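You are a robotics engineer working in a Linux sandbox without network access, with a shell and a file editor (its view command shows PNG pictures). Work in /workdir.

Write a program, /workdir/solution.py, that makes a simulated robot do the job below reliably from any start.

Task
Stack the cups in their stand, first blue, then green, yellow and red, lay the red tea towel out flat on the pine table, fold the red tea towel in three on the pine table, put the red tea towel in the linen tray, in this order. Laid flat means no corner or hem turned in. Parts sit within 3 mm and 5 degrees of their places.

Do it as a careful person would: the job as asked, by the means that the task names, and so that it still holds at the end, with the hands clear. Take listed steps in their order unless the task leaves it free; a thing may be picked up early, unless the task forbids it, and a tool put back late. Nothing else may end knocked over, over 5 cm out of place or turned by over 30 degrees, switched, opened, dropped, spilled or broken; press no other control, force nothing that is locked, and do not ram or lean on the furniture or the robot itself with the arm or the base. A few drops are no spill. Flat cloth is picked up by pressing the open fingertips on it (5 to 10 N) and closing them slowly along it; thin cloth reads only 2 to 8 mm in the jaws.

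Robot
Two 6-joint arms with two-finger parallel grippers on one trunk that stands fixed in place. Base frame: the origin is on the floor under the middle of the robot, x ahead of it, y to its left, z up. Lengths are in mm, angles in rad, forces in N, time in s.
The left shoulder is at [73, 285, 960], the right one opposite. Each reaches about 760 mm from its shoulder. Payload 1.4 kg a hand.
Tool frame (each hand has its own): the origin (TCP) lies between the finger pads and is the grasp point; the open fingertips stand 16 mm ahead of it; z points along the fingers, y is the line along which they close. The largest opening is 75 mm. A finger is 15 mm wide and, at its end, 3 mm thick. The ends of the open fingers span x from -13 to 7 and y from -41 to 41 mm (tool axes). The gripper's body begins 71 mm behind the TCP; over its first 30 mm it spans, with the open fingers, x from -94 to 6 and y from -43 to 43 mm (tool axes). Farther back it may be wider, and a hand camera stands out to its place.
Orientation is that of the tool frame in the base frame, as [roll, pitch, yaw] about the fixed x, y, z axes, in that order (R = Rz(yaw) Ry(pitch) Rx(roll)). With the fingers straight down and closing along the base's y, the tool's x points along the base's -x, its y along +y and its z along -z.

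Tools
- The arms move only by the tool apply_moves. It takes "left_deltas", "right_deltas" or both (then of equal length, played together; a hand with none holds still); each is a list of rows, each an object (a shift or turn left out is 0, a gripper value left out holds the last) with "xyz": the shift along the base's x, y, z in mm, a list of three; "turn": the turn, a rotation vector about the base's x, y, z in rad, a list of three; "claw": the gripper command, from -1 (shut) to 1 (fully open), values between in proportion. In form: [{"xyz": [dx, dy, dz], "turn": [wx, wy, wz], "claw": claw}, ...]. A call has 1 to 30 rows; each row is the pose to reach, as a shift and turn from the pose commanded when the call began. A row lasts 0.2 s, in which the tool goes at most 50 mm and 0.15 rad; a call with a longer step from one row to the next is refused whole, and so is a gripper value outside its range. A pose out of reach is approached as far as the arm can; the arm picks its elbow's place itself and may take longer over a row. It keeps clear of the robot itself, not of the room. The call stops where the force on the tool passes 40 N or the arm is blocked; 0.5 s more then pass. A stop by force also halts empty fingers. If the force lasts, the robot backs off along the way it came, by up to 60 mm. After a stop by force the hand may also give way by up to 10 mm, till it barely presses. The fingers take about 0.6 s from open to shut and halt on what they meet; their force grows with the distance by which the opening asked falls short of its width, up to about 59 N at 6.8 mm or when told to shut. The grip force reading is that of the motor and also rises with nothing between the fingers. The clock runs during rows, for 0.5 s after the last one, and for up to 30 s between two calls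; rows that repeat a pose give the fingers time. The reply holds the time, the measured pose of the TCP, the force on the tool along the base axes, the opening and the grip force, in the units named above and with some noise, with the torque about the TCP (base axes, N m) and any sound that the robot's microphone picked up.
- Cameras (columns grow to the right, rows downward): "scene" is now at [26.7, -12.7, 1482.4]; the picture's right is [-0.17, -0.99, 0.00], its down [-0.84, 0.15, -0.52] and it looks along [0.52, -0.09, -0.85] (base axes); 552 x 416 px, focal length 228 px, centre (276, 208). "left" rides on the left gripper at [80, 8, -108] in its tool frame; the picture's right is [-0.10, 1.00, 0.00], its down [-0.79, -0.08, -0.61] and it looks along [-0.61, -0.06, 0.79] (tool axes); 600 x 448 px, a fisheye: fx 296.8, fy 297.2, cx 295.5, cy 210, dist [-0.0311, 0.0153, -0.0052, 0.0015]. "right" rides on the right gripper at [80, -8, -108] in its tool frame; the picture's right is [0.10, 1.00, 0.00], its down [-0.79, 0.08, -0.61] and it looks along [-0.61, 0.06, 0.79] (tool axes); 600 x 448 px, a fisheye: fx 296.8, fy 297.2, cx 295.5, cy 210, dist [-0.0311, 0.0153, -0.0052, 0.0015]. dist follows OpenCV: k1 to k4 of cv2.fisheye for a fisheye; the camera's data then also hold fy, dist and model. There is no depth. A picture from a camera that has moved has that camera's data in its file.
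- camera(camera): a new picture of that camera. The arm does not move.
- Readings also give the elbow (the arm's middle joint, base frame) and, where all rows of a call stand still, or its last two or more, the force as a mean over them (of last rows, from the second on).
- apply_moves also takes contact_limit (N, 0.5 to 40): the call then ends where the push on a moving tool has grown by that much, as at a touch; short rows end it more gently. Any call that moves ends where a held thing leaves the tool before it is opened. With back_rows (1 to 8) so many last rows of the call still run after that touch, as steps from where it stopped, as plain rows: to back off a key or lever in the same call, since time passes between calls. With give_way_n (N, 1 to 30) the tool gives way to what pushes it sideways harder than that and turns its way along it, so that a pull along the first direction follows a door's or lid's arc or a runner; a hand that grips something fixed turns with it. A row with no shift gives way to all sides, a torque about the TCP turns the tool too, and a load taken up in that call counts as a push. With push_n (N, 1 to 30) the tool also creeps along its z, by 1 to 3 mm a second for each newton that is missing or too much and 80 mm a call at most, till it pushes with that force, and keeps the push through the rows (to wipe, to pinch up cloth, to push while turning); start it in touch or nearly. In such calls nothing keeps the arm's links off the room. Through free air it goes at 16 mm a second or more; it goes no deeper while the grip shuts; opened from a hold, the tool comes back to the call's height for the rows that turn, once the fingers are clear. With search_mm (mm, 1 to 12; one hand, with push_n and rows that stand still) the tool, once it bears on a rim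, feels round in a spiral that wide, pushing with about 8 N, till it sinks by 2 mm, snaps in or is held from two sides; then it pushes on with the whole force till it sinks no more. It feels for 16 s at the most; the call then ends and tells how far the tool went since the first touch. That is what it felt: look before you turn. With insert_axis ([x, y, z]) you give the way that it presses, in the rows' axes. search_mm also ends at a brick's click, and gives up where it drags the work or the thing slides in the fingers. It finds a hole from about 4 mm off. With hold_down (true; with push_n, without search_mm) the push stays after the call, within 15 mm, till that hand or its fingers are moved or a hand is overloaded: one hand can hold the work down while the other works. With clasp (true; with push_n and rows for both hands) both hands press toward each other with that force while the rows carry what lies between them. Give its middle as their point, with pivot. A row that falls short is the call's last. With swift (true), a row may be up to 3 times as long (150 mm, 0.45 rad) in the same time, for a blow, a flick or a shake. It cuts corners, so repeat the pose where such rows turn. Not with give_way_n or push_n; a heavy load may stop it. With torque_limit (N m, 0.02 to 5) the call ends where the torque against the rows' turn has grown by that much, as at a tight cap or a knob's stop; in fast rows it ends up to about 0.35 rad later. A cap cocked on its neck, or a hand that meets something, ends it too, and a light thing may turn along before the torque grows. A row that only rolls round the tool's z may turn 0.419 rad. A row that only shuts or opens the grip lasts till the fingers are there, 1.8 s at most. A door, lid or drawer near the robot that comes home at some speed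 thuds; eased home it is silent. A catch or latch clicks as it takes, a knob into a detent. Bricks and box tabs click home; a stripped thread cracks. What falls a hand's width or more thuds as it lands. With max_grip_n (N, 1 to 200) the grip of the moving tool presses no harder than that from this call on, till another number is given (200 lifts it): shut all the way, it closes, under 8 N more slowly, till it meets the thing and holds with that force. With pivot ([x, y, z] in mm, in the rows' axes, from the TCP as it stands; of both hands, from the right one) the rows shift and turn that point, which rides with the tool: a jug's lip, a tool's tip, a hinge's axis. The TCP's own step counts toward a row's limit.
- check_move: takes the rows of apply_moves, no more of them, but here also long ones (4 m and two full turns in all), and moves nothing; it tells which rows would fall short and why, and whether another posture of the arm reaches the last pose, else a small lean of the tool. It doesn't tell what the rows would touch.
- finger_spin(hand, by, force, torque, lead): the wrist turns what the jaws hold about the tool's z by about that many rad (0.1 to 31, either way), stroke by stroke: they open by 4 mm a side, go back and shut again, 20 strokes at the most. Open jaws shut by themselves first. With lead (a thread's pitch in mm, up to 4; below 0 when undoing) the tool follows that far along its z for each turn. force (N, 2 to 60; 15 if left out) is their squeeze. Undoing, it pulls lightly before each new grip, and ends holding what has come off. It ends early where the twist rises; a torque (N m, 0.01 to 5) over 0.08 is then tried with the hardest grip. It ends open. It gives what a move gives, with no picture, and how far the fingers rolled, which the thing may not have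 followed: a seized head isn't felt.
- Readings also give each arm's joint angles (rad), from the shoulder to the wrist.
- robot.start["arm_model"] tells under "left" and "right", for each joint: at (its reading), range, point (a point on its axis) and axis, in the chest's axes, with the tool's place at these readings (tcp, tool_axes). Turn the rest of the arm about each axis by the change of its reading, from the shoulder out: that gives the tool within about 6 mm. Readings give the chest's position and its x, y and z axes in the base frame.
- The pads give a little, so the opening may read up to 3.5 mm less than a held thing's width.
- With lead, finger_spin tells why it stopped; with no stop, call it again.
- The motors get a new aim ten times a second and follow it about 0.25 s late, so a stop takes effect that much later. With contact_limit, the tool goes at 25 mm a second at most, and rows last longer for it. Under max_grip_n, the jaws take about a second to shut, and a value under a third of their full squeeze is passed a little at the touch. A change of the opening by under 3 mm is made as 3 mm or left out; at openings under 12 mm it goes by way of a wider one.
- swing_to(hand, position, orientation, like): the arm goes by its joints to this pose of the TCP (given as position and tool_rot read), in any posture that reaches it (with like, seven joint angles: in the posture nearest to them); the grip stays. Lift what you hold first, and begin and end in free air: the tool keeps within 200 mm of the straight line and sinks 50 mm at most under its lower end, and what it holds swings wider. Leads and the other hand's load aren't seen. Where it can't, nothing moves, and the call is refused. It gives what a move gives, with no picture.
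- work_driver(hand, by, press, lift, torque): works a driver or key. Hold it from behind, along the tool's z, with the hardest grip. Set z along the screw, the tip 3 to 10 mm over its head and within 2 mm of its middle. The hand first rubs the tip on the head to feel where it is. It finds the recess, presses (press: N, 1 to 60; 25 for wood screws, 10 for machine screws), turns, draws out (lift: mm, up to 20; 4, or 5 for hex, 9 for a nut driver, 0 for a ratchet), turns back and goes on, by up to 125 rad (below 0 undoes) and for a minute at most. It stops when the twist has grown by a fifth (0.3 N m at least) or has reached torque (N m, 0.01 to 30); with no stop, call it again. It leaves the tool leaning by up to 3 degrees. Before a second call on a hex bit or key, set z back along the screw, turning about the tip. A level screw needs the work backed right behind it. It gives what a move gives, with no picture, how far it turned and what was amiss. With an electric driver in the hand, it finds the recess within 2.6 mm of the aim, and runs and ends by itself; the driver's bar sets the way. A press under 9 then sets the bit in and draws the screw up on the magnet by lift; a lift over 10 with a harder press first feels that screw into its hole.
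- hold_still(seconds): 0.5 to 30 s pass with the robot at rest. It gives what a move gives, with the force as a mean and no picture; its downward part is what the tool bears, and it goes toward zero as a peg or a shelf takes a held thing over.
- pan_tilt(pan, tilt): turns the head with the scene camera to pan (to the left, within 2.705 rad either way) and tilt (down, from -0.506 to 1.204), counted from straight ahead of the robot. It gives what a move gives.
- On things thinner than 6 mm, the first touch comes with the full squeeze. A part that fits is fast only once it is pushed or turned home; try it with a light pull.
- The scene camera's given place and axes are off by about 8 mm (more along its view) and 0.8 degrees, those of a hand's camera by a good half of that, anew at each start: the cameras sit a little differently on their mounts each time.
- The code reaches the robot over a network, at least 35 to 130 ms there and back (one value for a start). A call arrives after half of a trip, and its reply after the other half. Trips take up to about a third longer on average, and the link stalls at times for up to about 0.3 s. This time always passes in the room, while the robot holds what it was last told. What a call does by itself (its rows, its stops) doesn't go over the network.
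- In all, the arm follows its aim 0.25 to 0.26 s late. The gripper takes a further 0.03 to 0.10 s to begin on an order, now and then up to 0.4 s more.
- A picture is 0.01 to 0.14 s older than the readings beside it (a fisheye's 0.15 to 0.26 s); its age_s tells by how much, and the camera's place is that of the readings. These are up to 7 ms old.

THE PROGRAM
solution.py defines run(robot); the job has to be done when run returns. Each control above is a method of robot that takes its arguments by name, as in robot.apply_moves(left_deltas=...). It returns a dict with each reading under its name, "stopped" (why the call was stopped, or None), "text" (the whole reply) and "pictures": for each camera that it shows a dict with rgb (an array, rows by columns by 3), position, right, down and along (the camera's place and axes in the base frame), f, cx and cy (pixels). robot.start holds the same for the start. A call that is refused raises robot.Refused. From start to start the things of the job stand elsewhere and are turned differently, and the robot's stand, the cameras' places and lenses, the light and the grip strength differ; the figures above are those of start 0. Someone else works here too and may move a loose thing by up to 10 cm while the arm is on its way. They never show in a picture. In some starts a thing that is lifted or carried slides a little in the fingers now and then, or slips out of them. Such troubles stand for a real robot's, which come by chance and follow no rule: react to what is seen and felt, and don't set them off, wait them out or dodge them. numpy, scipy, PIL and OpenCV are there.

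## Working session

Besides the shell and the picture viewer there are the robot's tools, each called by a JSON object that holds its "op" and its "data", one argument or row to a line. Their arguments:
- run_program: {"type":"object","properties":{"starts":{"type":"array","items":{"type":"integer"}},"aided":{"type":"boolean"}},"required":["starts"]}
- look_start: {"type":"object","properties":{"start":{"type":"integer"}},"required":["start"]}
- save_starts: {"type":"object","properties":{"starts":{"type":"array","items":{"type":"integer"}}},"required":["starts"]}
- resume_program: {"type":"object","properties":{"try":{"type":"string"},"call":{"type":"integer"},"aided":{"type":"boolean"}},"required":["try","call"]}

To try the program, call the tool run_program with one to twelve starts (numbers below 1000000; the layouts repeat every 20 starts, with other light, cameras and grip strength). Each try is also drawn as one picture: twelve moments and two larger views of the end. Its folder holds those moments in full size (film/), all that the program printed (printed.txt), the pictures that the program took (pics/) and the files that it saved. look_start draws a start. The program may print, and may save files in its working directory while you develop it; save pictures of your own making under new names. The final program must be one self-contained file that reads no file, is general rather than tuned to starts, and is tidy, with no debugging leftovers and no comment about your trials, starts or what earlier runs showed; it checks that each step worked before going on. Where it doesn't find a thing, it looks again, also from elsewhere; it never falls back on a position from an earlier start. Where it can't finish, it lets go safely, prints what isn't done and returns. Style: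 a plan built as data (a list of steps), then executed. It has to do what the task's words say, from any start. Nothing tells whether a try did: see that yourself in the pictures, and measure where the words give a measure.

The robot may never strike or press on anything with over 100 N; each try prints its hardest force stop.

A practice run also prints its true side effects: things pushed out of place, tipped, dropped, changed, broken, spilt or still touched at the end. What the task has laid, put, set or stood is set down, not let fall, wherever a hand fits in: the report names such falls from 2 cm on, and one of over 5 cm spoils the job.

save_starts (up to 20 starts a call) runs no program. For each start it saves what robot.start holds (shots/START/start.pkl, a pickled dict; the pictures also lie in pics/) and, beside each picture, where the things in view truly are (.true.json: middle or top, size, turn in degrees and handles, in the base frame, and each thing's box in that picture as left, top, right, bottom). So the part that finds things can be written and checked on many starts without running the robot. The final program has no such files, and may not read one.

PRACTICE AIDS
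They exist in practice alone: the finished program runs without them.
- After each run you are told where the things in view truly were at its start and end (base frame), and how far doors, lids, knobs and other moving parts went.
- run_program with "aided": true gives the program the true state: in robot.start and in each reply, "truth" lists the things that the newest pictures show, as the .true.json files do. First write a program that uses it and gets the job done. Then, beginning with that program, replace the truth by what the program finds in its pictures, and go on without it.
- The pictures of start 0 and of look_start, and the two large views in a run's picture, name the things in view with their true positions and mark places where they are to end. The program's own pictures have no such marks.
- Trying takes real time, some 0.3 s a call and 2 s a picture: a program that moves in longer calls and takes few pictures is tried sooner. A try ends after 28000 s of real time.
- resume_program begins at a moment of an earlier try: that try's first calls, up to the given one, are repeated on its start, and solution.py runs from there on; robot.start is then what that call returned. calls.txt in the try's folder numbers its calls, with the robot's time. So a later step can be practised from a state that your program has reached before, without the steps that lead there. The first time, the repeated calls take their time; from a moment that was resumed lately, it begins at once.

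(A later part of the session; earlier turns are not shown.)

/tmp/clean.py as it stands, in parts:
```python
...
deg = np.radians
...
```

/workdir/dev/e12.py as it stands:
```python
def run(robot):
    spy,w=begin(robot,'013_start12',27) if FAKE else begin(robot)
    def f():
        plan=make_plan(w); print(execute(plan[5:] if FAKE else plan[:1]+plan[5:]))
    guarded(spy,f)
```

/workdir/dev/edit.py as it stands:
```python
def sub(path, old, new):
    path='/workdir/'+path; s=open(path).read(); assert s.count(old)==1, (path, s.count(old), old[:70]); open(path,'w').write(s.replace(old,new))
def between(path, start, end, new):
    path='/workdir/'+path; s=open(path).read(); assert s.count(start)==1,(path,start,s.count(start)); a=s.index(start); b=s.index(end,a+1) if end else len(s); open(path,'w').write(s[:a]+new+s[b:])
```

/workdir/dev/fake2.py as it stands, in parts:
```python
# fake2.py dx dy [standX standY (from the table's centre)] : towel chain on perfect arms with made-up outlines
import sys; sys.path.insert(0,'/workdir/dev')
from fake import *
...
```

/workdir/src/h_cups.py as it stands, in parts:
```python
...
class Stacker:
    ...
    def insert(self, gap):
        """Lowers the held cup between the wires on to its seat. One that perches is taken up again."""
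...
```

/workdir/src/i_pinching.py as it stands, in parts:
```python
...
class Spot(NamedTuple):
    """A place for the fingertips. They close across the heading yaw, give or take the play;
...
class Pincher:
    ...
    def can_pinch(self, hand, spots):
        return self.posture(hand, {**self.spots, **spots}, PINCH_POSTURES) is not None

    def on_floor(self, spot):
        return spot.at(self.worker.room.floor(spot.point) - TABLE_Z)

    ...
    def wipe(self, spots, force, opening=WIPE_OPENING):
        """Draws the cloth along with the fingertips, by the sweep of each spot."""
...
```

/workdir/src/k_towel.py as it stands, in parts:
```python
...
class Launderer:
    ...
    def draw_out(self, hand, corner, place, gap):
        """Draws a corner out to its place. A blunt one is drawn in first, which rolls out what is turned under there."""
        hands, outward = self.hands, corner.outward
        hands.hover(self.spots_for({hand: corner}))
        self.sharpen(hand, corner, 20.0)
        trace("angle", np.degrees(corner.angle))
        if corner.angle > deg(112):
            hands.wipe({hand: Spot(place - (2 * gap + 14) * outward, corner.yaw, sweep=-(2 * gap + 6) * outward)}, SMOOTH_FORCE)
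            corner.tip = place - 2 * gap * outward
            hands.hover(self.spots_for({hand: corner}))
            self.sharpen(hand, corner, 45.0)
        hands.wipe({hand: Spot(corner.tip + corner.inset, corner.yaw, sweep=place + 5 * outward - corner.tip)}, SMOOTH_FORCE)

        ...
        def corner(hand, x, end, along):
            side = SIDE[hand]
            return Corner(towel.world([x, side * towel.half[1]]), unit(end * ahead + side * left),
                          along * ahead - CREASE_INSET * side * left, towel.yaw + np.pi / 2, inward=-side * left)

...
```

```bash
cd /workdir; cat src/i_pinching.py src/j_outline.py src/l_plan.py; cat dev/e14.py dev/build.sh
```

```text
# ---------------------------------------------------------------- handling cloth

SIDE = {"left": 1, "right": -1}
FINGER_END = np.array([2.0, 0.0, 16.0])
TOUCH_Z = TABLE_Z + 6
JOINT_STIFFNESS = 1000 * np.array([80.0, 80.0, 80.0, 10.0, 10.0, 10.0])
HELD_OPENING, WIPE_OPENING, BRUSH_HEIGHT, SMOOTH_BANK = 0.8, 14.0, 5.0, deg(3.5)
POSTURES = sorted((0.8 * toe ** 2 + lean ** 2, toe, lean)
                  for toe, lean in product(deg(np.arange(-96, 97, 6)), deg(np.arange(-24, 118, 3))))
PINCH_POSTURES = [(cost, toe, lean) for cost, toe, lean in POSTURES if abs(toe) < deg(55) and lean < deg(64)]


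class Spot(NamedTuple):
    """A place for the fingertips. They close across the heading yaw, give or take the play;
    tilt swings them ahead of the robot, bank to its left; sweep is a stroke that they are to make from there."""
    point: np.ndarray
    yaw: float = 0.0
    tilt: float = 0.0
    play: float = np.pi
    bank: float = 0.0
    sweep: np.ndarray = np.zeros(3)

    def at(self, height):
        return self._replace(point=at_height(self.point, TOUCH_Z + height))

    def by(self, shift):
        return self._replace(point=self.point + shift)


def abreast(middle, span, yaw=0.0, toe=0.0, turn=0.0):
    """Spots for both hands side by side, facing yaw; each hand toes in, and both turn, by the angles given."""
    across = heading(yaw + np.pi / 2)
    return {hand: Spot(middle + SIDE[hand] * span / 2 * across, yaw + turn - SIDE[hand] * toe) for hand in HANDS}


def elbow_room(hand, spots):
    """The way to the other hand, and how far this one may reach out along it."""
    if OTHER[hand] not in spots:
        return UP, np.inf
    gap = level(spots[OTHER[hand]].point - spots[hand].point)
    own, other = (hand_points(50.0) @ tool(spots[name].yaw).T @ unit(gap) for name in (hand, OTHER[hand]))
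    return unit(gap), (length(gap) + own.max() + other.min()) / 2 - 9


class Pincher:
    """Takes hold of cloth and moves it."""

    def __init__(self, worker):
        self.worker, self.rig, self.arms = worker, worker.rig, worker.arms
        self.spots, self.holders = {}, set()
        self.heights = None

    def mind_room(self):
        self.heights = self.worker.room.heights({"towel"}, 8.0)
        self.heights[self.heights <= BOARD_TOP] = TABLE_Z - 8

    def posture(self, hand, spots, postures=POSTURES, margin=0.07):
        """Joint angles that put the fingertips on the hand's spot: as upright and as true to its heading
        as the room, the other hand and an easy bend of the elbow allow. None if there are none."""
        point, yaw, tilt, play, bank, sweep = spots[hand]
        way, room = elbow_room(hand, spots)
        joining = self.holders == {OTHER[hand]}
        points, least, best = np.vstack([hand_points(50.0), FINGER_END]), np.inf, None
        for cost, toe, lean in (posture for posture in postures if abs(posture[1]) < play):
            if cost > least:
                break
            axes = rot([bank, -tilt, 0]) @ tool(yaw + toe, lean)
            pose = point - axes @ FINGER_END + 5 * abs(np.sin(lean)) * UP, axes
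            poses = [pose, shifted(pose, sweep)] if sweep.any() else [pose]
            ends = [self.arms[hand].solve(end) for end in poses]
            cost += 4 * max(EASY_ELBOW - min(q[2] for q in ends), 0) ** 2
            if joining and cost < least:
                cost += 0.03 * max(10 - arm_gap(hand, ends[0], self.arms[OTHER[hand]].goal), 0)
            if (cost < least and min(map(joint_margin, ends)) > margin
                    and ((carried(pose, points) - point) @ way).max() < room
                    and all(self.worker.fits(hand, end, self.heights, points, 2.0, margin) for end in poses)):
                least, best = cost, ends[0]
        return best

    def can_pinch(self, hand, spots):
        return self.posture(hand, {**self.spots, **spots}, PINCH_POSTURES) is not None

    def on_floor(self, spot):
        return spot.at(self.worker.room.floor(spot.point) - TABLE_Z)

    def fingertips(self, hand):
        return carried(self.arms[hand].pose, FINGER_END)

    def joints(self, hand):
        """Joint angles for the hand's spot, or for one a little above it."""
        for rise in (0, 10, 20, 45):
            q = self.posture(hand, {**self.spots, hand: self.spots[hand].by(rise * UP)})
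            if q is not None:
                return q
        raise Slip("the %s hand cannot reach %s" % (hand, np.round(self.spots[hand].point)))

    def glide(self, *stages, step=22.0, opening=None, free=True):
        """Takes the fingertips along straight lines through the stages, each a spot for every hand."""
        tracks, before = {hand: [self.arms[hand].goal] for hand in stages[0]}, dict(self.spots)
        try:
            for stage in stages:
                parts = int(max(length(spot.point - self.spots[hand].point) for hand, spot in stage.items()) / 45) + 1
                first = dict(self.spots)
                for share in np.linspace(0, 1, parts + 1)[1:]:
                    self.spots.update({hand: Spot(*(a + share * (b - a) for a, b in zip(first[hand], spot)))
                                       for hand, spot in stage.items()})
                    goals = {hand: self.joints(hand) for hand in stage}
                    rows = max(max(length(forward(hand, q)[0] - forward(hand, tracks[hand][-1])[0]) / step,
                                   np.abs(q - tracks[hand][-1]).max() / (0.006 * step)) for hand, q in goals.items())
                    for hand, q in goals.items():
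                        tracks[hand] += list(np.linspace(tracks[hand][-1], q, max(round(rows), 1) + 1)[1:])
        except Slip:
            self.spots = before
            raise
        claws = None if opening is None else {hand: [claw_for(opening)] for hand in tracks}
        done = self.rig.follow({hand: track[1:] for hand, track in tracks.items()}, claws, free)
        if not done:
            self.spots.update({hand: self.spots[hand]._replace(point=self.fingertips(hand)) for hand in tracks})
        return done

    def carry(self, *stages, step=20.0):
        """A glide during which the cloth has to stay in the fingers."""
        for _ in range(3):
            done = self.glide(*stages, step=step, free=False)
            if self.holding(self.holders) != self.holders:
                break
            if done:
                return
            hand = min(stages[0])
            stages = stages[np.argmin([length(stage[hand].point - self.spots[hand].point) for stage in stages]):]
        raise Slip("the towel slipped")

    def moved(self, hands, shift):
        return {hand: self.spots[hand].by(shift) for hand in hands}

    def hover(self, spots):
        """Brings the open hands to where their fingers point at the spots from a little way off."""
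        self.spots.update({hand: spot.by(10 * UP) for hand, spot in spots.items()})
        poses = {hand: self.arms[hand].pose_at(self.joints(hand)) for hand in spots}
        poses = {hand: shifted(pose, 10 * UP - 85 * pose[1][:, 2]) for hand, pose in poses.items()}
        self.spots.update({hand: spots[hand]._replace(point=carried(pose, FINGER_END)) for hand, pose in poses.items()})
        self.rig.follow({hand: self.worker.route(hand, pose) for hand, pose in poses.items()}, {hand: [1.0] for hand in spots})

    def bear(self, hand, force, shifts):
        """Joint aims that take the goal through the shifts and press the fingertips down without
        letting them slide."""
        arm = self.arms[hand]
        track = [arm.solve(shifted(arm.pose_at(arm.goal), shift)) for shift in shifts]
        arm.goal = track[-1]
        give = jacobian(hand, arm.goal)[:3].T @ -UP / JOINT_STIFFNESS
        return [aim + part * give for aim, part in zip(arm.aims(track)[0], np.broadcast_to(force, len(track)))]

    def press(self, hands, force):
        """Presses the fingertips down on their spots, going deeper till the table is felt."""
        for hand in hands:
            self.arms[hand].goal = self.joints(hand)
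        done = self.rig.send({hand: self.bear(hand, force * np.linspace(0, 1, 4), np.zeros((4, 3))) for hand in hands})
        for _ in range(3):
            hands = [hand for hand in hands if self.arms[hand].force[2] < 0.55 * force]
            if not done or not hands:
                break
            done = self.rig.send({hand: self.bear(hand, force, [-3.5 * UP]) for hand in hands})
        return done

    def stroke(self, shifts, force, *openings):
        """Moves the pressing fingertips along the cloth, a row for each opening."""
        shares = np.linspace(0, 1, len(openings) + 1)[1:, None]
        self.spots.update({hand: self.spots[hand].by(shift)._replace(sweep=np.zeros(3)) for hand, shift in shifts.items()})
        return self.rig.send({hand: self.bear(hand, force, shares * shift) for hand, shift in shifts.items()},
                             {hand: [claw_for(opening) for opening in openings] for hand in shifts})

    def work_fingers(self, hands, *openings):
        return self.rig.call([{hand: (self.arms[hand].aim, claw_for(opening)) for hand in hands} for opening in openings], {})

    def pinch(self, spots, opening, force, feeds=None):
        """Presses the fingertips on the cloth, shuts them and lifts them a little. While it shuts,
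        a hand moves along its feed, so that one finger leaves the cloth under it where it is."""
        self.glide({hand: spot.by(55 * UP) for hand, spot in spots.items()}, opening=opening)
        pressed = self.glide({hand: spot.by(8 * UP) for hand, spot in spots.items()}, step=13.0, free=False)
        self.spots.update(spots)
        pressed = self.press(spots, force if pressed else force / 2)
        trace("pressed", *[err(self.rig, hand) for hand in spots])
        if not (pressed and feeds and self.stroke({hand: feeds[hand] * opening / 2 for hand in spots}, force, 0.0, 0.0)):
            self.work_fingers(spots, 0.0)
        trace("pinched", *[err(self.rig, hand) for hand in spots])
        for _ in range(2):
            if self.glide({hand: self.spots[hand].at(30) for hand in spots}, step=12.0, free=False):
                break
        self.holders |= self.holding(spots)
        for hand in spots: trace("PINCH", hand, opening, force, bool(feeds), "roll %.0f lean %.0f elbow %.2f" % (np.degrees(self.arms[hand].q[5]), np.degrees(np.arccos(-self.arms[hand].pose[1][2, 2])), self.arms[hand].q[2]), self.arms[hand].opening)

    def holding(self, hands):
        return {hand for hand in hands if self.arms[hand].opening > HELD_OPENING}

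    def rise(self, hands):
        self.holders -= set(hands)
        with suppress(Slip):
            self.glide(self.moved(hands, 25 * UP), self.moved(hands, 90 * UP), step=18.0, free=False)

    def let_go(self, hands, opening=40.0):
        self.work_fingers(hands, opening / 2, opening)
        self.rise(hands)

    def smooth_out(self, ways, opening, force):
        """Lets go with the fingertips on the table, so that the outer finger, which bears more, draws the pleat out."""
        self.spots.update({hand: self.on_floor(self.spots[hand])._replace(bank=-SMOOTH_BANK * way[1])
                           for hand, way in ways.items()})
        self.press(ways, force)
        trace("smooth", *[err(self.rig, hand) for hand in ways])
        openings = np.linspace(0, opening, 5)
        if not self.stroke({hand: way * opening / 2 for hand, way in ways.items()}, force, *openings[1:]):
            self.work_fingers(ways, opening)
        trace("smoothed", *[err(self.rig, hand) for hand in ways])
        self.rise(ways)

    def touch(self, spots, force, opening):
        """Brings the fingertips down on the spots and presses them there."""
        spots = {hand: self.on_floor(spot) for hand, spot in spots.items()}
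        if not all(self.can_pinch(hand, spots) for hand in spots):
            raise Slip("there is no room to wipe")
        self.glide({hand: spot.by(45 * UP) for hand, spot in spots.items()}, opening=opening)
        self.glide({hand: spot.by(8 * UP) for hand, spot in spots.items()}, step=13.0, free=False)
        self.spots.update(spots)
        return self.press(spots, force)

    def wipe(self, spots, force, opening=WIPE_OPENING):
        """Draws the cloth along with the fingertips, by the sweep of each spot."""
        shifts = {hand: spot.sweep for hand, spot in spots.items()}
        if self.touch(spots, force, opening):
            trace("wipe", *[err(self.rig, hand) for hand in spots])
            self.stroke(shifts, force, *[opening] * int(max(map(length, shifts.values())) / 8 + 2))
        trace("wiped", *shifts.values(), *[err(self.rig, hand) for hand in spots])
        self.rise(spots)

    def brush(self, hand, spot, shift, force):
        """Feels for the table, then passes just above it, so that only cloth that stands up is taken along."""
        if self.touch({hand: spot}, force, WIPE_OPENING):
            spot = spot.at(self.fingertips(hand)[2] + BRUSH_HEIGHT - TOUCH_Z)
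            self.glide({hand: spot}, {hand: spot.by(shift - 18 * unit(shift))}, {hand: spot.by(shift)}, step=10.0, free=False)
        trace("brushed", shift, err(self.rig, hand))
        self.rise([hand])

    def shake(self):
        """Shakes the hanging cloth out."""
        self.rig.call([{hand: (shifted(self.arms[hand].aim, -drop * UP), None) for hand in self.holders}
                       for drop in (120, 120, 0, 0) * 4], {"swift": True})

    def park(self, hands=HANDS):
        self.spots = {hand: spot for hand, spot in self.spots.items() if hand not in hands}
        self.worker.park(hands)

    def span(self):
        return length(self.spots["left"].point - self.spots["right"].point)

    def stretch(self, most):
        """Parts the hands till the cloth between them pulls; returns how far apart they then are."""
        while True:
            across = unit(self.spots["left"].point - self.spots["right"].point)
            apart = length(self.fingertips("left") - self.fingertips("right"))
            trace("stretch", self.span(), apart, self.arms["left"].opening, self.arms["right"].opening)
            if self.span() - apart > 14 or self.span() > most:
                return apart
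            self.carry({hand: self.spots[hand].by(13 * SIDE[hand] * across) for hand in HANDS}, step=14.0)


# ---------------------------------------------------------------- the towel as it lies

TOWEL_HALF = np.array([225.0, 150.0])
CLOTH_Z, PLAN_STEP, BORDER_STEP, CORNER_ROUNDING = TABLE_Z + 2, 2.0, 3.0, 5.0


class Flaw(NamedTuple):
    """A place on a rectangle's rim, the nearest point of the towel's border, and the gap between them."""
    place: np.ndarray
    border: np.ndarray
    gap: float


def disc(radius):
    size = 2 * int(round(radius / PLAN_STEP)) + 1
    return cv2.getStructuringElement(cv2.MORPH_ELLIPSE, (size, size))


class Outline:
    """The towel from above, as one picture shows it. size is the share of its full area that it covers."""

    def __init__(self, view, area, hidden=()):
        self.grid = area.grid(PLAN_STEP)
        seen = view.look(clear_of(view, hidden), self.grid) > 0.99
        red = blur(view.look(redness(view).astype(np.float32), self.grid), 0.7) * seen
        red = red > np.clip(0.27 * np.percentile(red, 99), 0.09, 0.22)
        solid = cv2.morphologyEx(red.astype(np.uint8), cv2.MORPH_OPEN, disc(2))
        self.mask = largest(cv2.morphologyEx(solid, cv2.MORPH_CLOSE, disc(12)))
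        self.size = self.mask.sum() * PLAN_STEP ** 2 / (4 * TOWEL_HALF.prod())
        self.points = self.grid[self.mask]
        self.border = self.trace_border() if self.size > 0.004 else None

    def trace_border(self):
        cells = max(cv2.findContours(self.mask.astype(np.uint8), cv2.RETR_EXTERNAL, cv2.CHAIN_APPROX_NONE)[0], key=len)[:, 0]
        points = ndimage.gaussian_filter1d(self.grid[cells[:, 1], cells[:, 0]], 1.0, 0, mode="wrap")
        way = np.r_[0, np.cumsum(length(np.diff(points, axis=0)))]
        return np.array([np.interp(np.arange(0, way[-1], BORDER_STEP), way, values) for values in points.T]).T

    def extreme(self, way, near=None, reach=50.0):
        """The point of the border that lies farthest along a way, of those near a point; or None."""
        border = self.border if near is None else self.border[length(level(self.border - near)) < reach]
        if not len(border):
            return None
        depth = border @ way
        return border[depth > depth.max() - 1.5].mean(0)

    def peaks(self, way):
        """The points of the border that stand out along a way, the farthest first."""
        depth = self.border @ way
        tops = np.flatnonzero(depth == ndimage.maximum_filter1d(depth, 21, mode="wrap"))
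        return self.border[tops[np.argsort(-depth[tops])]]

    def around(self, point, radius=60.0):
        return self.points[length(level(self.points - point)) < radius]

    def angle(self, tip, radius=60.0):
        """The angle that the cloth fills round a point of the border."""
        return 2 * len(self.around(tip, radius)) * (PLAN_STEP / radius) ** 2

    def inmost(self):
        """Points of the towel, those deepest within its outline first."""
        depth = ndimage.distance_transform_edt(self.mask)[::6, ::6]
        return self.grid[::6, ::6][depth > 0][np.argsort(-depth[depth > 0])]

    def rectangle(self):
        """The smallest rectangle round the towel, its x along the side that points ahead."""
        centre, sides, angle = cv2.minAreaRect(self.border[:, :2].astype(np.float32))
        quarters = int(round(angle / 90))
        return Slab(np.array(centre), deg(angle - 90 * quarters), np.roll(sides, quarters) / 2 + PLAN_STEP / 2, CLOTH_Z)

    def packet(self):
        """That rectangle with its y along the long side, to the left or toward the robot."""
        fitted = self.rectangle()
        return fitted if fitted.half[1] > fitted.half[0] else Slab(fitted.centre, fitted.yaw + np.pi / 2, fitted.half[::-1], CLOTH_Z)

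    def shortfall(self, half):
        """How far the border is from a packet of the given size, where it is so most."""
        fitted = self.packet()
        rim = Slab(fitted.centre, fitted.yaw, half, CLOTH_Z)
        gaps = cdist(rim.world(rim.rim(4.0, 0.0)[0]), self.border)
        return float(max(gaps.min(1).max(), gaps.min(0).max()))

    def fitted(self, half):
        """The rectangle of about the given size that most of the border follows."""
        def slab(x):
            return Slab(x[:2], x[2] / 200, half - x[3], CLOTH_Z)

        rough = self.rectangle()
        return slab(least_squares(lambda x: np.r_[slab(x).outside(self.border), 3 * (x[3] - 3)],
                                  np.r_[rough.centre, 200 * rough.yaw, 3.0], loss="cauchy", f_scale=2.0, max_nfev=25).x)

    def flaw(self, half):
        """Where the border stays farthest from that rectangle, whose corners a picture shows rounded."""
        fitted = self.fitted(half)
        rim = fitted.rim(4.0, 0.0)[0]
        gaps = cdist(fitted.world(rim), self.border)
        excess = gaps.min(1) - np.maximum(CORNER_ROUNDING - length(fitted.half - np.abs(rim)) / 2, 0)
        worst = excess.argmax()
        return Flaw(fitted.world(rim[worst]), self.border[gaps[worst].argmin()], float(max(excess[worst], gaps.min(0).max())))


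# ---------------------------------------------------------------- the plan

class Step(NamedTuple):
    """A part of the job. Its action checks its own result. After a mishap, clear sets down what is
    held and takes the hands away; redo names the step from which the work can be taken up again."""
    name: str
    action: Callable
    clear: Callable = None
    redo: str = None


def make_plan(worker):
    launderer = Launderer(worker)
    stacker = Stacker(worker, launderer.shift_aside)
    spread = "lay the towel out flat"
    return [Step("find the things on the table", worker.calibrate),
            *[Step("stack the %s cup" % colour, partial(stacker.stack, colour), stacker.clear) for colour in CUP_CHROMA],
            Step(spread, launderer.spread, launderer.put_down, spread),
            Step("fold the towel in three", launderer.fold, launderer.put_down, spread),
            Step("put the towel in the tray", launderer.put_away, launderer.put_down, spread)]


def attempt(name, action):
    """Does an action; returns what went wrong, or None."""
    try:
        action()
    except Exception as trouble:
        print("Could not %s: %s" % (name, trouble))
        trace("TROUBLE", name, trouble, "" if isinstance(trouble, Failure) else _tb.format_exc())
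        return trouble
    trace("DONE", name)
    return None


def execute(plan, setbacks=4):
    """Does the steps in their order; returns the names of those that are left undone."""
    names, index = [step.name for step in plan], 0
    while index < len(plan):
        step = plan[index]
        trouble = attempt(step.name, step.action)
        if trouble is None:
            index += 1
            continue
        stuck = step.clear and attempt("clear the hands", step.clear)
        if stuck or not (isinstance(trouble, Slip) and step.redo and setbacks):
            break
        index, setbacks = names.index(step.redo), setbacks - 1
    return names[index:]


def run(robot):
    undone = execute(make_plan(Worker(robot)))
    print("Not done: " + "; ".join(undone) if undone else "The job is done.")
def run(robot):
    spy,w=begin(robot); spy.limit=1900
    def f():
        plan=make_plan(w); undone=execute(plan); print('undone',undone)
        if len(undone)>3 and w.room and w.room.stand and w.room.tray: print('undone',execute(plan[5:]))
    guarded(spy,f)
#!/bin/bash
# build.sh experiment.py... : sources + harness + experiment
cd /workdir; cat src/[a-y]*.py dev/harness.py "$@" > solution.py; python3 -m py_compile solution.py && wc -l solution.py
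```

```bash
cd /workdir; cat src/f_motion.py src/g_worker.py; cat dev/harness.py
```

```text
# ---------------------------------------------------------------- motion

ROW_SHIFT, ROW_TURN, CALL_ROWS = 48.0, 0.145, 30


def reading(reply, hand):
    return (np.array(reply[hand + "_position"], float),
            Rotation.from_euler("xyz", reply[hand + "_tool_rot"]).as_matrix())


class Arm:
    """One arm's state. Joint angles are as read; poses are in the world."""

    def __init__(self, hand, reply, calibration):
        self.hand, self.calibration = hand, calibration
        self.aim = reading(reply, hand)
        self.lag = {1: JOINT_FRICTION.copy(), -1: -JOINT_FRICTION}
        self.claw = 1.0
        self.yaw = inverse(hand, *self.aim)[0]
        self.read(reply)
        self.goal = self.q

    def drag(self, motor, play):
        """The arm follows the shoulder's upright joint only once the play in it is used up."""
        self.yaw = np.clip(self.yaw, motor - play, motor + play)

    def read(self, reply):
        self.reading = reading(reply, self.hand)
        self.q = inverse(self.hand, *self.reading)
        self.drag(self.q[0], SHOULDER_PLAY)
        self.q[0] = self.yaw
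        self.opening = float(reply[self.hand + "_opening"])
        self.force = np.array(reply[self.hand + "_contact_force"], float)

    def pose_at(self, q):
        return self.calibration.pose(self.hand, q)

    @property
    def pose(self):
        return self.pose_at(self.q)

    def solve(self, pose):
        return self.calibration.readings(self.hand, pose)

    def reaches(self, pose, margin=0.03):
        return joint_margin(self.solve(pose)) > margin

    def line(self, poses, step):
        """Joint angles along straight lines through the poses, from where the arm was last sent."""
        track, last = [], self.pose_at(self.goal)
        for pose in poses:
            count = max(length(pose[0] - last[0]) / step, length(turn_of(pose[1] @ last[1].T)) * 250 / step)
            track += [self.solve(between(last, pose, t)) for t in np.linspace(0, 1, int(count) + 2)[1:]]
            last = pose
        return track

    def aims(self, track):
        """Joint aims that make the joints follow the track in spite of their friction."""
        aims, at, way = [], self.q.copy(), np.zeros(6)
        lead = inverse(self.hand, *self.aim) - self.q
        for q in track:
            moves = np.abs(q - at) > 0.0006
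            way = np.where(moves, np.sign(q - at), way)
            at = np.where(moves, q, at)
            lead = np.where(way > 0, self.lag[1], np.where(way < 0, self.lag[-1], lead))
            aims.append(np.clip(at + lead, JOINT_LOW - [0, 0, 0.1, 0, 0, 0] + 0.004, JOINT_HIGH - 0.004))
        return aims, way

    def learn(self, way):
        """Updates each joint's lag from where it came to rest."""
        lag = inverse(self.hand, *self.aim) - self.q
        for sign in (1, -1):
            change = np.where(way == sign, np.clip(lag - self.lag[sign], -0.015, 0.015), 0)
            self.lag[sign] = np.clip(self.lag[sign] + change, -0.06, 0.06)
            self.lag[-sign] = self.lag[-sign] + 0.5 * change
        middle = (self.lag[1] + self.lag[-1]) / 2
        half = np.clip((self.lag[1] - self.lag[-1]) / 2, 0.4 * JOINT_FRICTION, 2.2 * JOINT_FRICTION)
        self.lag = {1: middle + half, -1: middle - half}


class Rig:
    """The robot: moves in world poses and takes calibrated pictures."""

    def __init__(self, robot):
        self.robot = robot
        self.calibration = Calibration()
        self.arms = {hand: Arm(hand, robot.start, self.calibration) for hand in HANDS}
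        self.stopped, self.clock = None, 0.0

    def read(self, reply):
        for arm in self.arms.values():
            arm.read(reply)
        self.stopped, self.clock = reply["stopped"], float(reply["clock"])

    def look(self, name):
        picture = self.robot.camera(camera=name)["pictures"][name]
        return self.calibration.finish(View(name, picture, self.arms.get(name)))

    def send(self, aims, claws=None, **options):
        """Plays lists of joint aims, one list for each hand that moves. False if it was cut short."""
        count = max(map(len, aims.values()))
        poses = {h: [self.arms[h].aim] + [forward(h, a[min(i, len(a) - 1)]) for i in range(count)]
                 for h, a in aims.items()}
        rows = []
        for i in range(count):
            parts = max(max(length(p[i + 1][0] - p[i][0]) / ROW_SHIFT,
                            length(turn_of(p[i + 1][1] @ p[i][1].T)) / ROW_TURN) for p in poses.values())
            for share in np.linspace(0, 1, int(parts) + 2)[1:]:
                rows.append({h: (between(p[i], p[i + 1], share),
                                 claws[h][min(i, len(claws[h]) - 1)] if claws and h in claws else None)
                             for h, p in poses.items()})
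        for first in range(0, len(rows), CALL_ROWS):
            if not self.call(rows[first:first + CALL_ROWS], options):
                return False
        return True

    def call(self, rows, options):
        deltas = {}
        for hand in rows[0]:
            for row in rows:
                self.arms[hand].drag(inverse(hand, *row[hand][0])[0], JOINT_FRICTION[0])
            position, axes = self.arms[hand].aim
            deltas[hand + "_deltas"] = [
                {"xyz": (pose[0] - position).tolist(), "turn": turn_of(pose[1] @ axes.T).tolist(),
                 **({} if claw is None else {"claw": float(claw)})} for pose, claw in (row[hand] for row in rows)]
        try:
            reply = self.robot.apply_moves(**deltas, **options)
        except self.robot.Refused as refusal:
            for hand in rows[0]:
                self.resume(self.arms[hand])
            raise Slip("a move was refused: %s" % refusal) from refusal
        self.read(reply)
        short = False
        for hand, (pose, claw) in rows[-1].items():
            arm = self.arms[hand]
            arm.aim, arm.claw = pose, arm.claw if claw is None else claw
            short = short or np.abs(inverse(hand, *pose) - arm.q).max() > 0.2
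        for hand in rows[0]:
            if self.stopped or short or hand + " hand out of reach" in reply["text"]:
                self.resume(self.arms[hand])
        return not (self.stopped or short)

    def resume(self, arm):
        """After a stop or a row that fell short the robot's own aim is unknown:
        a swing to where the arm is sets it anew."""
        position, axes = arm.reading
        arm.aim, arm.goal = (position, axes), arm.q
        stopped = self.stopped
        try:
            self.read(self.robot.swing_to(hand=arm.hand, position=position.tolist(),
                                          orientation=Rotation.from_matrix(axes).as_euler("xyz").tolist()))
        except self.robot.Refused:
            pass
        self.stopped = stopped

    def follow(self, tracks, claws=None, free=True):
        """Moves along joint tracks; free tells that nothing but friction holds the hands back."""
        planned = {hand: self.arms[hand].aims(track + track[-1:]) for hand, track in tracks.items()}
        for hand, track in tracks.items():
            self.arms[hand].goal = track[-1]
        done = self.send({hand: aims for hand, (aims, _) in planned.items()}, claws)
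        if done and free:
            for hand, (_, way) in planned.items():
                self.arms[hand].learn(way)
        return done

    def move(self, hand, *poses, step=28.0, claw=None, free=True):
        """Straight lines through the poses, step mm a row."""
        return self.follow({hand: self.arms[hand].line(poses, step)}, None if claw is None else {hand: [claw]}, free)

    def settle(self, hand, tolerance=1.2, tries=3):
        """Corrects what friction left between the arm and its goal."""
        arm = self.arms[hand]
        for _ in range(tries):
            (position, axes), (goal, goal_axes) = arm.pose, arm.pose_at(arm.goal)
            if length(position - goal) < tolerance and length(turn_of(axes @ goal_axes.T)) < 0.008 * tolerance:
                return
            self.follow({hand: [arm.goal]})


# ---------------------------------------------------------------- looking round and getting about

SURVEY = (((300, -330, 1000), 0, 15), ((340, -290, 875), 0, 25), ((330, -300, 1120), 0, 40), ((470, -300, 990), 0, 48),
          ((390, -260, 975), 55, 20), ((370, -380, 975), -50, 15), ((300, -170, 975), 20, 0), ((255, -290, 975), 0, 0))
OUTLOOKS = ((0, 0, 0), (10, 60, 35), (-30, -50, 60))
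PARK = ((250, -450, 980), -35, 12)
LIMB = 42.0 * np.array([[0, 0, -1], [0.8, 0, -0.6], [-0.8, 0, -0.6], [0, 0.8, -0.6], [0, -0.8, -0.6]])


def sided(hand, position, yaw, lean):
    """A pose given for the right hand, in degrees, or its mirror image for the left."""
    side = 1 if hand == "right" else -1
    return np.array(position, float) * [1, side, 1], tool(side * deg(yaw), deg(lean))


def shifted(pose, shift):
    return pose[0] + shift, pose[1]


def within_reach(arm, pose):
    """Joint angles for a pose; one that is too far off is drawn in towards the shoulder."""
    q, inward = arm.solve(pose), unit(level(SHOULDER[arm.hand] - pose[0]))
    if q[2] < JOINT_LOW[2] + 0.04:
        far, near = 0.0, 256.0
        while near - far > 1:
            middle = (far + near) / 2
            far, near = (middle, near) if arm.solve(shifted(pose, middle * inward))[2] < JOINT_LOW[2] + 0.04 else (far, middle)
        q = arm.solve(shifted(pose, near * inward))
    return np.clip(q, JOINT_LOW + 0.04, JOINT_HIGH - 0.04)


def joint_line(hand, start, end):
    way = length(forward(hand, end)[0] - forward(hand, start)[0])
    return list(np.linspace(start, end, int(max(np.abs(end - start).max() / 0.11, way / 36)) + 2)[1:])


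class Worker:
    """Keeps track of the room and takes the hands through it."""

    def __init__(self, robot):
        self.rig = Rig(robot)
        self.arms = self.rig.arms
        self.room = None

    def tour(self, poses, outlook):
        """Pictures of both hands' cameras from poses that lie above everything on the table,
        moved by the outlook, and last one of the scene camera with the hands parked."""
        views = []
        for pose in [(np.add(position, outlook), yaw, lean) for position, yaw, lean in poses] + [PARK]:
            goals = {hand: within_reach(arm, sided(hand, *pose)) for hand, arm in self.arms.items()}
            self.rig.follow({hand: joint_line(hand, self.arms[hand].goal, q) for hand, q in goals.items()})
            views += [self.rig.look(hand) for hand in HANDS]
        return views + [self.rig.look("scene")]

    def calibrate(self):
        """Finds the table, corrects arms and cameras against it, and takes stock of what is on it."""
        self.rig.read(self.rig.robot.pan_tilt(pan=0.0, tilt=1.02))
        for outlook in OUTLOOKS:
            views = self.tour(SURVEY, outlook)
            table = best_rectangle(views[-1], views[-1].features(), np.array([510.0, 0.0]), (420, 720), TABLE_HALF,
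                                   TABLE_Z, deg(np.arange(-8, 8.1, 1)))
            agree = self.rig.calibration.solve(views, table)
            trace("AGREE", *agree.values())
            if min(agree.values()) > 0.2:
                break
        else:
            raise Failure("the cameras do not agree on the table")
        self.room = Room(table)
        if self.take_stock(views):
            self.search(OUTLOOKS[::-1])

    def take_stock(self, views):
        """Finds all things in the views of a tour; returns the names of those that are not seen."""
        room, table = self.room, self.room.table
        room.board = find_board(views[-1], table) or room.board
        tray = first(find_tray(view, table, 0.7 if view.fisheye else 0.4) for view in views[::-1])
        room.tray = tray or room.tray
        cups = {colour: find_cup(colour, views, table) for colour in CUP_CHROMA if colour not in room.stacked}
        hidden = [cup.world(CUP_BODY) for cup in cups.values() if cup]
        stand = first(find_stand(views, table, hidden, list(CUP_CHROMA)[:len(room.stacked) + more]) for more in (0, 1))
        if stand:
            room.move_stand(stand)
            for colour in list(cups)[:1]:
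                if shows_cup(views, colour, room.seat(0, seat_height(len(room.stacked))).position):
                    room.stacked[colour] = min(range(4), key=lambda gap: room.seat(gap, 0).axes[0, 0])
                    del cups[colour]
        room.cups = {colour: cup for colour, cup in cups.items() if cup}
        room.find_heap(views)
        for colour, cup in room.cups.items(): trace("found", colour, cup, cup.sure)
        trace("STOCK", room.stand, list(room.stacked))
        things = {"tray": tray, "stand": stand, **{colour + " cup": cup for colour, cup in cups.items()}}
        return [name for name, thing in things.items() if thing is None]

    def search(self, outlooks=OUTLOOKS):
        """Finds all things anew, looking from other places too where one of them is not seen."""
        for outlook in outlooks:
            self.park()
            missing = self.take_stock(self.tour(SURVEY[3:], outlook))
            if not missing:
                return
        raise Failure("not to be seen: " + ", ".join(missing))

    def stand_moves(self, view):
        """None if the scene camera shows the stand in its place, else the spots where it may be now."""
        room = self.room
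        spots = stand_spots([view], room.table, list(room.stacked))
        trace("standspots", np.array([spot - room.stand.position for spot in spots]))
        away = unit(level(room.stand.position - view.position))
        shifts = [level(spot - room.stand.position) for spot in spots]
        return None if any(length(shift - 0.45 * (shift @ away) * away) < 17 for shift in shifts) else spots

    def all_in_place(self):
        """Whether the scene camera shows the loose cups, the heap and the stand where they are thought to be."""
        room, view = self.room, self.rig.look("scene")
        room.board = find_board(view, room.table) or room.board
        heap = room.grid[room.heap > 0] + room.heap[room.heap > 0][:, None] / 2 * UP
        return (all([shows_cup([view], colour, upright(cup).position, 0.42) for colour, cup in room.cups.items()])
                and view.look(cloth_mask(view), heap).sum() > 0.7 * len(heap) and self.stand_moves(view) is None)

    def follow_stock(self, view):
        """Follows, with the scene camera, the tray, the board and the pile of cups."""
        room = self.room
        room.tray = find_tray(view, room.table, 0.85) or room.tray
        room.board = find_board(view, room.table) or room.board
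        spots = self.stand_moves(view)
        if room.stacked and spots:
            room.move_stand(replace(room.stand, position=spots[0]))

    def body_points(self, hand, q, points):
        """World points of the hand, of what it holds (points, in tool axes) and of the forearm."""
        elbow, wrist, centre = chain(hand, q)[0][2:5] + self.rig.calibration.shift[hand]
        arm = np.vstack([np.linspace(centre, wrist, 4), np.linspace(wrist, elbow, 10)])
        return np.vstack([carried(self.arms[hand].pose_at(q), points), (arm[:, None] + LIMB).reshape(-1, 3)])

    def fits(self, hand, pose, heights, points, gap=4.0, margin=0.07):
        """Whether the hand reaches a pose and has room there."""
        q = self.arms[hand].solve(pose)
        return joint_margin(q) > margin and self.room.clearance(heights, self.body_points(hand, q, points)) > gap

    def route(self, hand, pose, without=(), load=None, wary=True):
        """Joint track that rises, crosses as low as is clear, and comes down on the pose."""
        arm = self.arms[hand]
        heights, points = self.room.heights(without, 16.0, wary), hand_points(75.0)
        points = points if load is None else np.vstack([points, load])
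        ends = arm.pose_at(arm.goal), pose
        for top in np.arange(min(end[0][2] for end in ends), 1150, 12.0):
            lifts = [[within_reach(arm, (at_height(position, z), axes))
                      for z in np.linspace(position[2], max(position[2], top), int(max(top - position[2], 0) / 24) + 2)]
                     for position, axes in ends]
            across = [lifts[0][-1]] + joint_line(hand, lifts[0][-1], lifts[1][-1])
            fine = np.linspace(across[0], across[-1], 3 * len(across))
            if all(self.room.clearance(heights, self.body_points(hand, q, points)) > 12 for q in fine):
                return lifts[0][1:] + across + lifts[1][::-1]
        raise Failure("no free way for the %s hand" % hand)

    def travel(self, hand, pose, claw=None, **options):
        track = self.route(hand, pose, **options)
        if not self.rig.follow({hand: track + track[-1:]}, None if claw is None else {hand: [claw]}):
            raise Slip("the %s hand was stopped on its way" % hand)

    def part_arms(self, hands, wanted):
        """Draws the hands, step by step, out of the other arm's way, till the gap is as wanted."""
        heights, points = self.room.heights({"towel"}), hand_points(75.0)
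        for hand in list(hands) * 5:
            arm, other = self.arms[hand], self.arms[OTHER[hand]]
            if arm_gap(hand, arm.q, other.q) > wanted:
                return
            steps = [shifted(arm.pose, 25 * unit(way)) for way in product((-1, 0, 1), repeat=3) if any(way)]
            steps = [pose for pose in steps if self.fits(hand, pose, heights, points, margin=0.03)]
            trace("part", hand, arm_gap(hand, arm.q, other.q), len(steps))
            if steps:
                self.rig.move(hand, max(steps, key=lambda pose: arm_gap(hand, arm.solve(pose), other.q)), free=False)

    def park(self, hands=HANDS):
        """Takes the open hands out of the scene camera's view of the table."""
        for gap in (-8.0, 25.0, 45.0, 60.0):
            away = [hand for hand in hands if length(self.arms[hand].pose[0] - sided(hand, *PARK)[0]) > 30]
            if away:
                self.part_arms(away, gap)
                self.rig.follow({hand: self.route(hand, sided(hand, *PARK)) for hand in away}, {hand: [1.0] for hand in away})

    def grip(self, hand, claw, force=200.0):
        """Works the fingers with the arm at rest; returns the opening."""
        self.rig.call([{hand: (self.arms[hand].aim, claw)}] * 3, {"max_grip_n": force})
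        return self.arms[hand].opening

import pickle as _pk, os as _os, copy as _copy, sys as _sys, traceback as _tb
np.set_printoptions(precision=2,suppress=True,linewidth=200)
SPY=[None]
def _plain(x):
    if isinstance(x,(Body,Slab)): return (type(x).__name__,{k:_plain(v) for k,v in x.__dict__.items()})
    if isinstance(x,dict): return {k:_plain(v) for k,v in x.items()}
    return _copy.deepcopy(x)
def _unplain(x):
    if isinstance(x,tuple) and len(x)==2 and isinstance(x[0],str) and x[0] in('Body','Slab','Cup'): return globals()[x[0]](**x[1])
    if isinstance(x,dict): return {k:_unplain(v) for k,v in x.items()}
    return x
class Spy:
    """dev only: records every call, and the worker's state after it"""
    def __init__(s,robot):
        s._r=robot; s.start=robot.start; s.Refused=robot.Refused; s.log=open('log.pk2','wb'); _pk.dump((0,'start',{},robot.start),s.log); s.limit=1e9; s.n=0; s.truth=robot.start.get('truth'); s.w=None; s.states={}; s.extra={}
        SPY[0]=s; s.file=open('trace.txt','w'); s.clock=0
    def snap(s):
        w=s.w
        if w is None or w.room is None: return
        s.states[s.n]=dict(cal=_plain(w.rig.calibration.__dict__),arms={h:_plain({k:v for k,v in a.__dict__.items() if k!='calibration'}) for h,a in w.arms.items()},
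            room=_plain({k:v for k,v in w.room.__dict__.items() if k not in('grid','heap')}),heap=tuple(i.astype(np.int16) for i in np.nonzero(w.room.heap))+(w.room.heap[w.room.heap>0].astype(np.uint8),),extra=_plain(s.extra))
    def __getattr__(s,name):
        f=getattr(s._r,name)
        def call(**kw):
            s.snap(); s.n+=1
            
            if s.clock>s.limit: raise KeyboardInterrupt
            r=f(**kw); _pk.dump((s.n,name,kw,r),s.log); s.clock=r.get('clock',s.clock)
            if r.get('truth') and r.get('pictures'): s.truth=r['truth']
            if r.get('stopped'): trace('[stopped]',r['stopped'][:150])
            return r
        return call
    def save(s):
        s.snap(); s.log.close(); _pk.dump(s.states,open('states.pkl','wb')); s.file.close()
        if s.w and s.w.room: _pk.dump((s.w.rig.calibration.__dict__,s.w.room.table.__dict__),open('cal2.pkl','wb'))
def begin(robot,run=None,call=None):
    spy=Spy(robot)
    if run: spy.start=_pk.load(open('/workdir/runs/013_start12/log.pkl','rb'))[0][2] if 'left_position' not in robot.start else robot.start
    w=spy.w=Worker(spy)
    if run:
        st=_pk.load(open('/workdir/runs/%s/states.pkl'%run,'rb'))[call]; spy.n=call; spy.extra=_unplain(st['extra'])
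        w.rig.calibration.__dict__.update(st['cal'])
        for h in HANDS: w.arms[h].__dict__.update(st['arms'][h])
        room=_unplain(st['room']); w.room=Room(room['table']); w.room.__dict__.update(room); w.room.heap[st['heap'][:2]]=st['heap'][2]
    return spy,w
def guarded(spy,f):
    try: f()
    except Failure as e: print('FAIL',e); trace('FAIL',e)
    except KeyboardInterrupt: print('TIME LIMIT'); trace('FAIL','time limit')
    except Exception: print(_tb.format_exc()[-1500:])
    finally:
        import resource; trace('END','MB',resource.getrusage(resource.RUSAGE_SELF).ru_maxrss//1024,'cpu',resource.getrusage(resource.RUSAGE_SELF).ru_utime); spy.save()
def T(name): return [t for t in SPY[0].truth or [] if name in t['name']]
def err(rig,h):
    a=rig.arms[h]; p,R=a.pose; g,G=a.pose_at(a.goal)
    return 'pos %s err %s rot %s F %s open %.1f'%(p.round(1),(p-g).round(1),np.degrees(turn_of(R@G.T)).round(1),a.force,a.opening)
def _dots(im,px,col,s=1,o=(0,0),r=1):
    for u in (np.asarray(px).reshape(-1,2)-o+.5)*s-.5:
        if np.all(np.abs(u)<5000): cv2.circle(im,tuple(np.round(u*8).astype(int)),int(r*8),col,-1,cv2.LINE_AA,3)
def _b(b): return '%s y%.0f t%.1f m%.2f'%(b.position.round(1),np.degrees(b.yaw),np.degrees(b.tilt),b.match)
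def trace(tag,*a):
    n=SPY[0].n if SPY[0] else 0
    views=[x for x in a if isinstance(x,View)]
    print(n,'%.0fs'%SPY[0].clock,tag,*[_b(x) if isinstance(x,Body) else (str(x.round(1)).replace('\n','') if isinstance(x,np.ndarray) else round(x,2) if isinstance(x,float) else x) for x in a if not isinstance(x,View)],file=SPY[0].file,flush=True)
    if views and tag=='side':
        v=views[0]; B=[x for x in a if isinstance(x,Body)]; c=np.round(v.project(B[1].position+75*UP)).astype(int); o=np.clip(c-[70,110],0,[460,228])
        im=cv2.resize(v.rgb[o[1]:o[1]+220,o[0]:o[0]+140,::-1],None,fx=3,fy=3,interpolation=cv2.INTER_CUBIC)
        _dots(im,outline(v,B[0].world(CUP_BODY),30)[1],(255,255,255),3,o); _dots(im,v.project(B[1].world(wire_points(np.arange(151,0,-12.)))),(255,0,255),3,o)
        cv2.imwrite('t%03d_side.jpg'%n,im[::-1,::-1])
    if views and tag in('see','both'):
        v=views[0]; im=cv2.resize(v.rgb[...,::-1],None,fx=2,fy=2,interpolation=cv2.INTER_CUBIC); B=[x for x in a if isinstance(x,Body)]
        _dots(im,outline(v,B[1].world(CUP_BODY),40)[1],(255,255,255),2); _dots(im,v.project(B[1].world(HANDLE_LINE)),(255,0,255),2); _dots(im,v.project(B[1].world(CUP_MOUTH[::3])),(255,255,0),2)
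        if tag=='both': _dots(im,v.project(B[3].world(wire_points(np.arange(151,0,-10.)))),(255,0,255),2); _dots(im,v.project(B[3].world(STAND_DISC[:48:2])),(255,0,0),2)
        cv2.imwrite('t%03d_%s.jpg'%(n,tag),im[:600,200:1000])
START=int((_os.getcwd().split('start')[-1]).split('_')[0]) if 'start' in _os.getcwd() else int(_os.environ.get('V',0))
FAKE='fake' in _sys.argv[0]
def truth_text():
    t=T('towel') if SPY[0] else None
    if not t: return ''
    t=t[0]; c=np.array(t['own_corners'],float)
    return 'TRUE %.2f top %d %s sides %s'%(t['lies_open'],t['top_z'],str(c.round().astype(int).tolist()).replace(' ',''),length(c-np.roll(c,-1,0)).round().astype(int))
```

```bash
cd /workdir; cat > /tmp/ed.py <<'EOF'
import sys; sys.path.insert(0,'/workdir/dev')
from edit import *
sub('src/k_towel.py','''        if corner.angle > deg(112):
            hands.wipe(''','''        back = Spot(place - (2 * gap + 18) * outward, corner.yaw, sweep=(2 * gap + 8) * outward)
        if corner.angle > deg(112) and hands.can_pinch(hand, {hand: hands.on_floor(back)}):
            hands.wipe(''')
EOF
python3 /tmp/ed.py; grep -n "back = " src/k_towel.py; sed -i 's/spy.limit=1900/spy.limit=1500/' dev/e14.py; dev/build.sh dev/e12.py && (cd /tmp && timeout 200 python3 /workdir/dev/fake2.py 0 0 | tail -5); dev/build.sh dev/e14.py
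```

```text
328:        back = Spot(place - (2 * gap + 18) * outward, corner.yaw, sweep=(2 * gap + 8) * outward)
3046 solution.py
169 264s DONE fold the towel in three
179 277s PINCH left 75.0 14.0 False roll -32 lean 1 elbow 1.48 2.0
202 316s wiped [-32.    2.4   0. ] pos [296.1 299.2 754.2] err [-0.6  0.  -3.3] rot [-0.  -0.3 -0. ] F [1.3 1.  1.2] open 75.0
205 321s DONE put the towel in the tray
 205 321s END MB 145 
3047 solution.py
```

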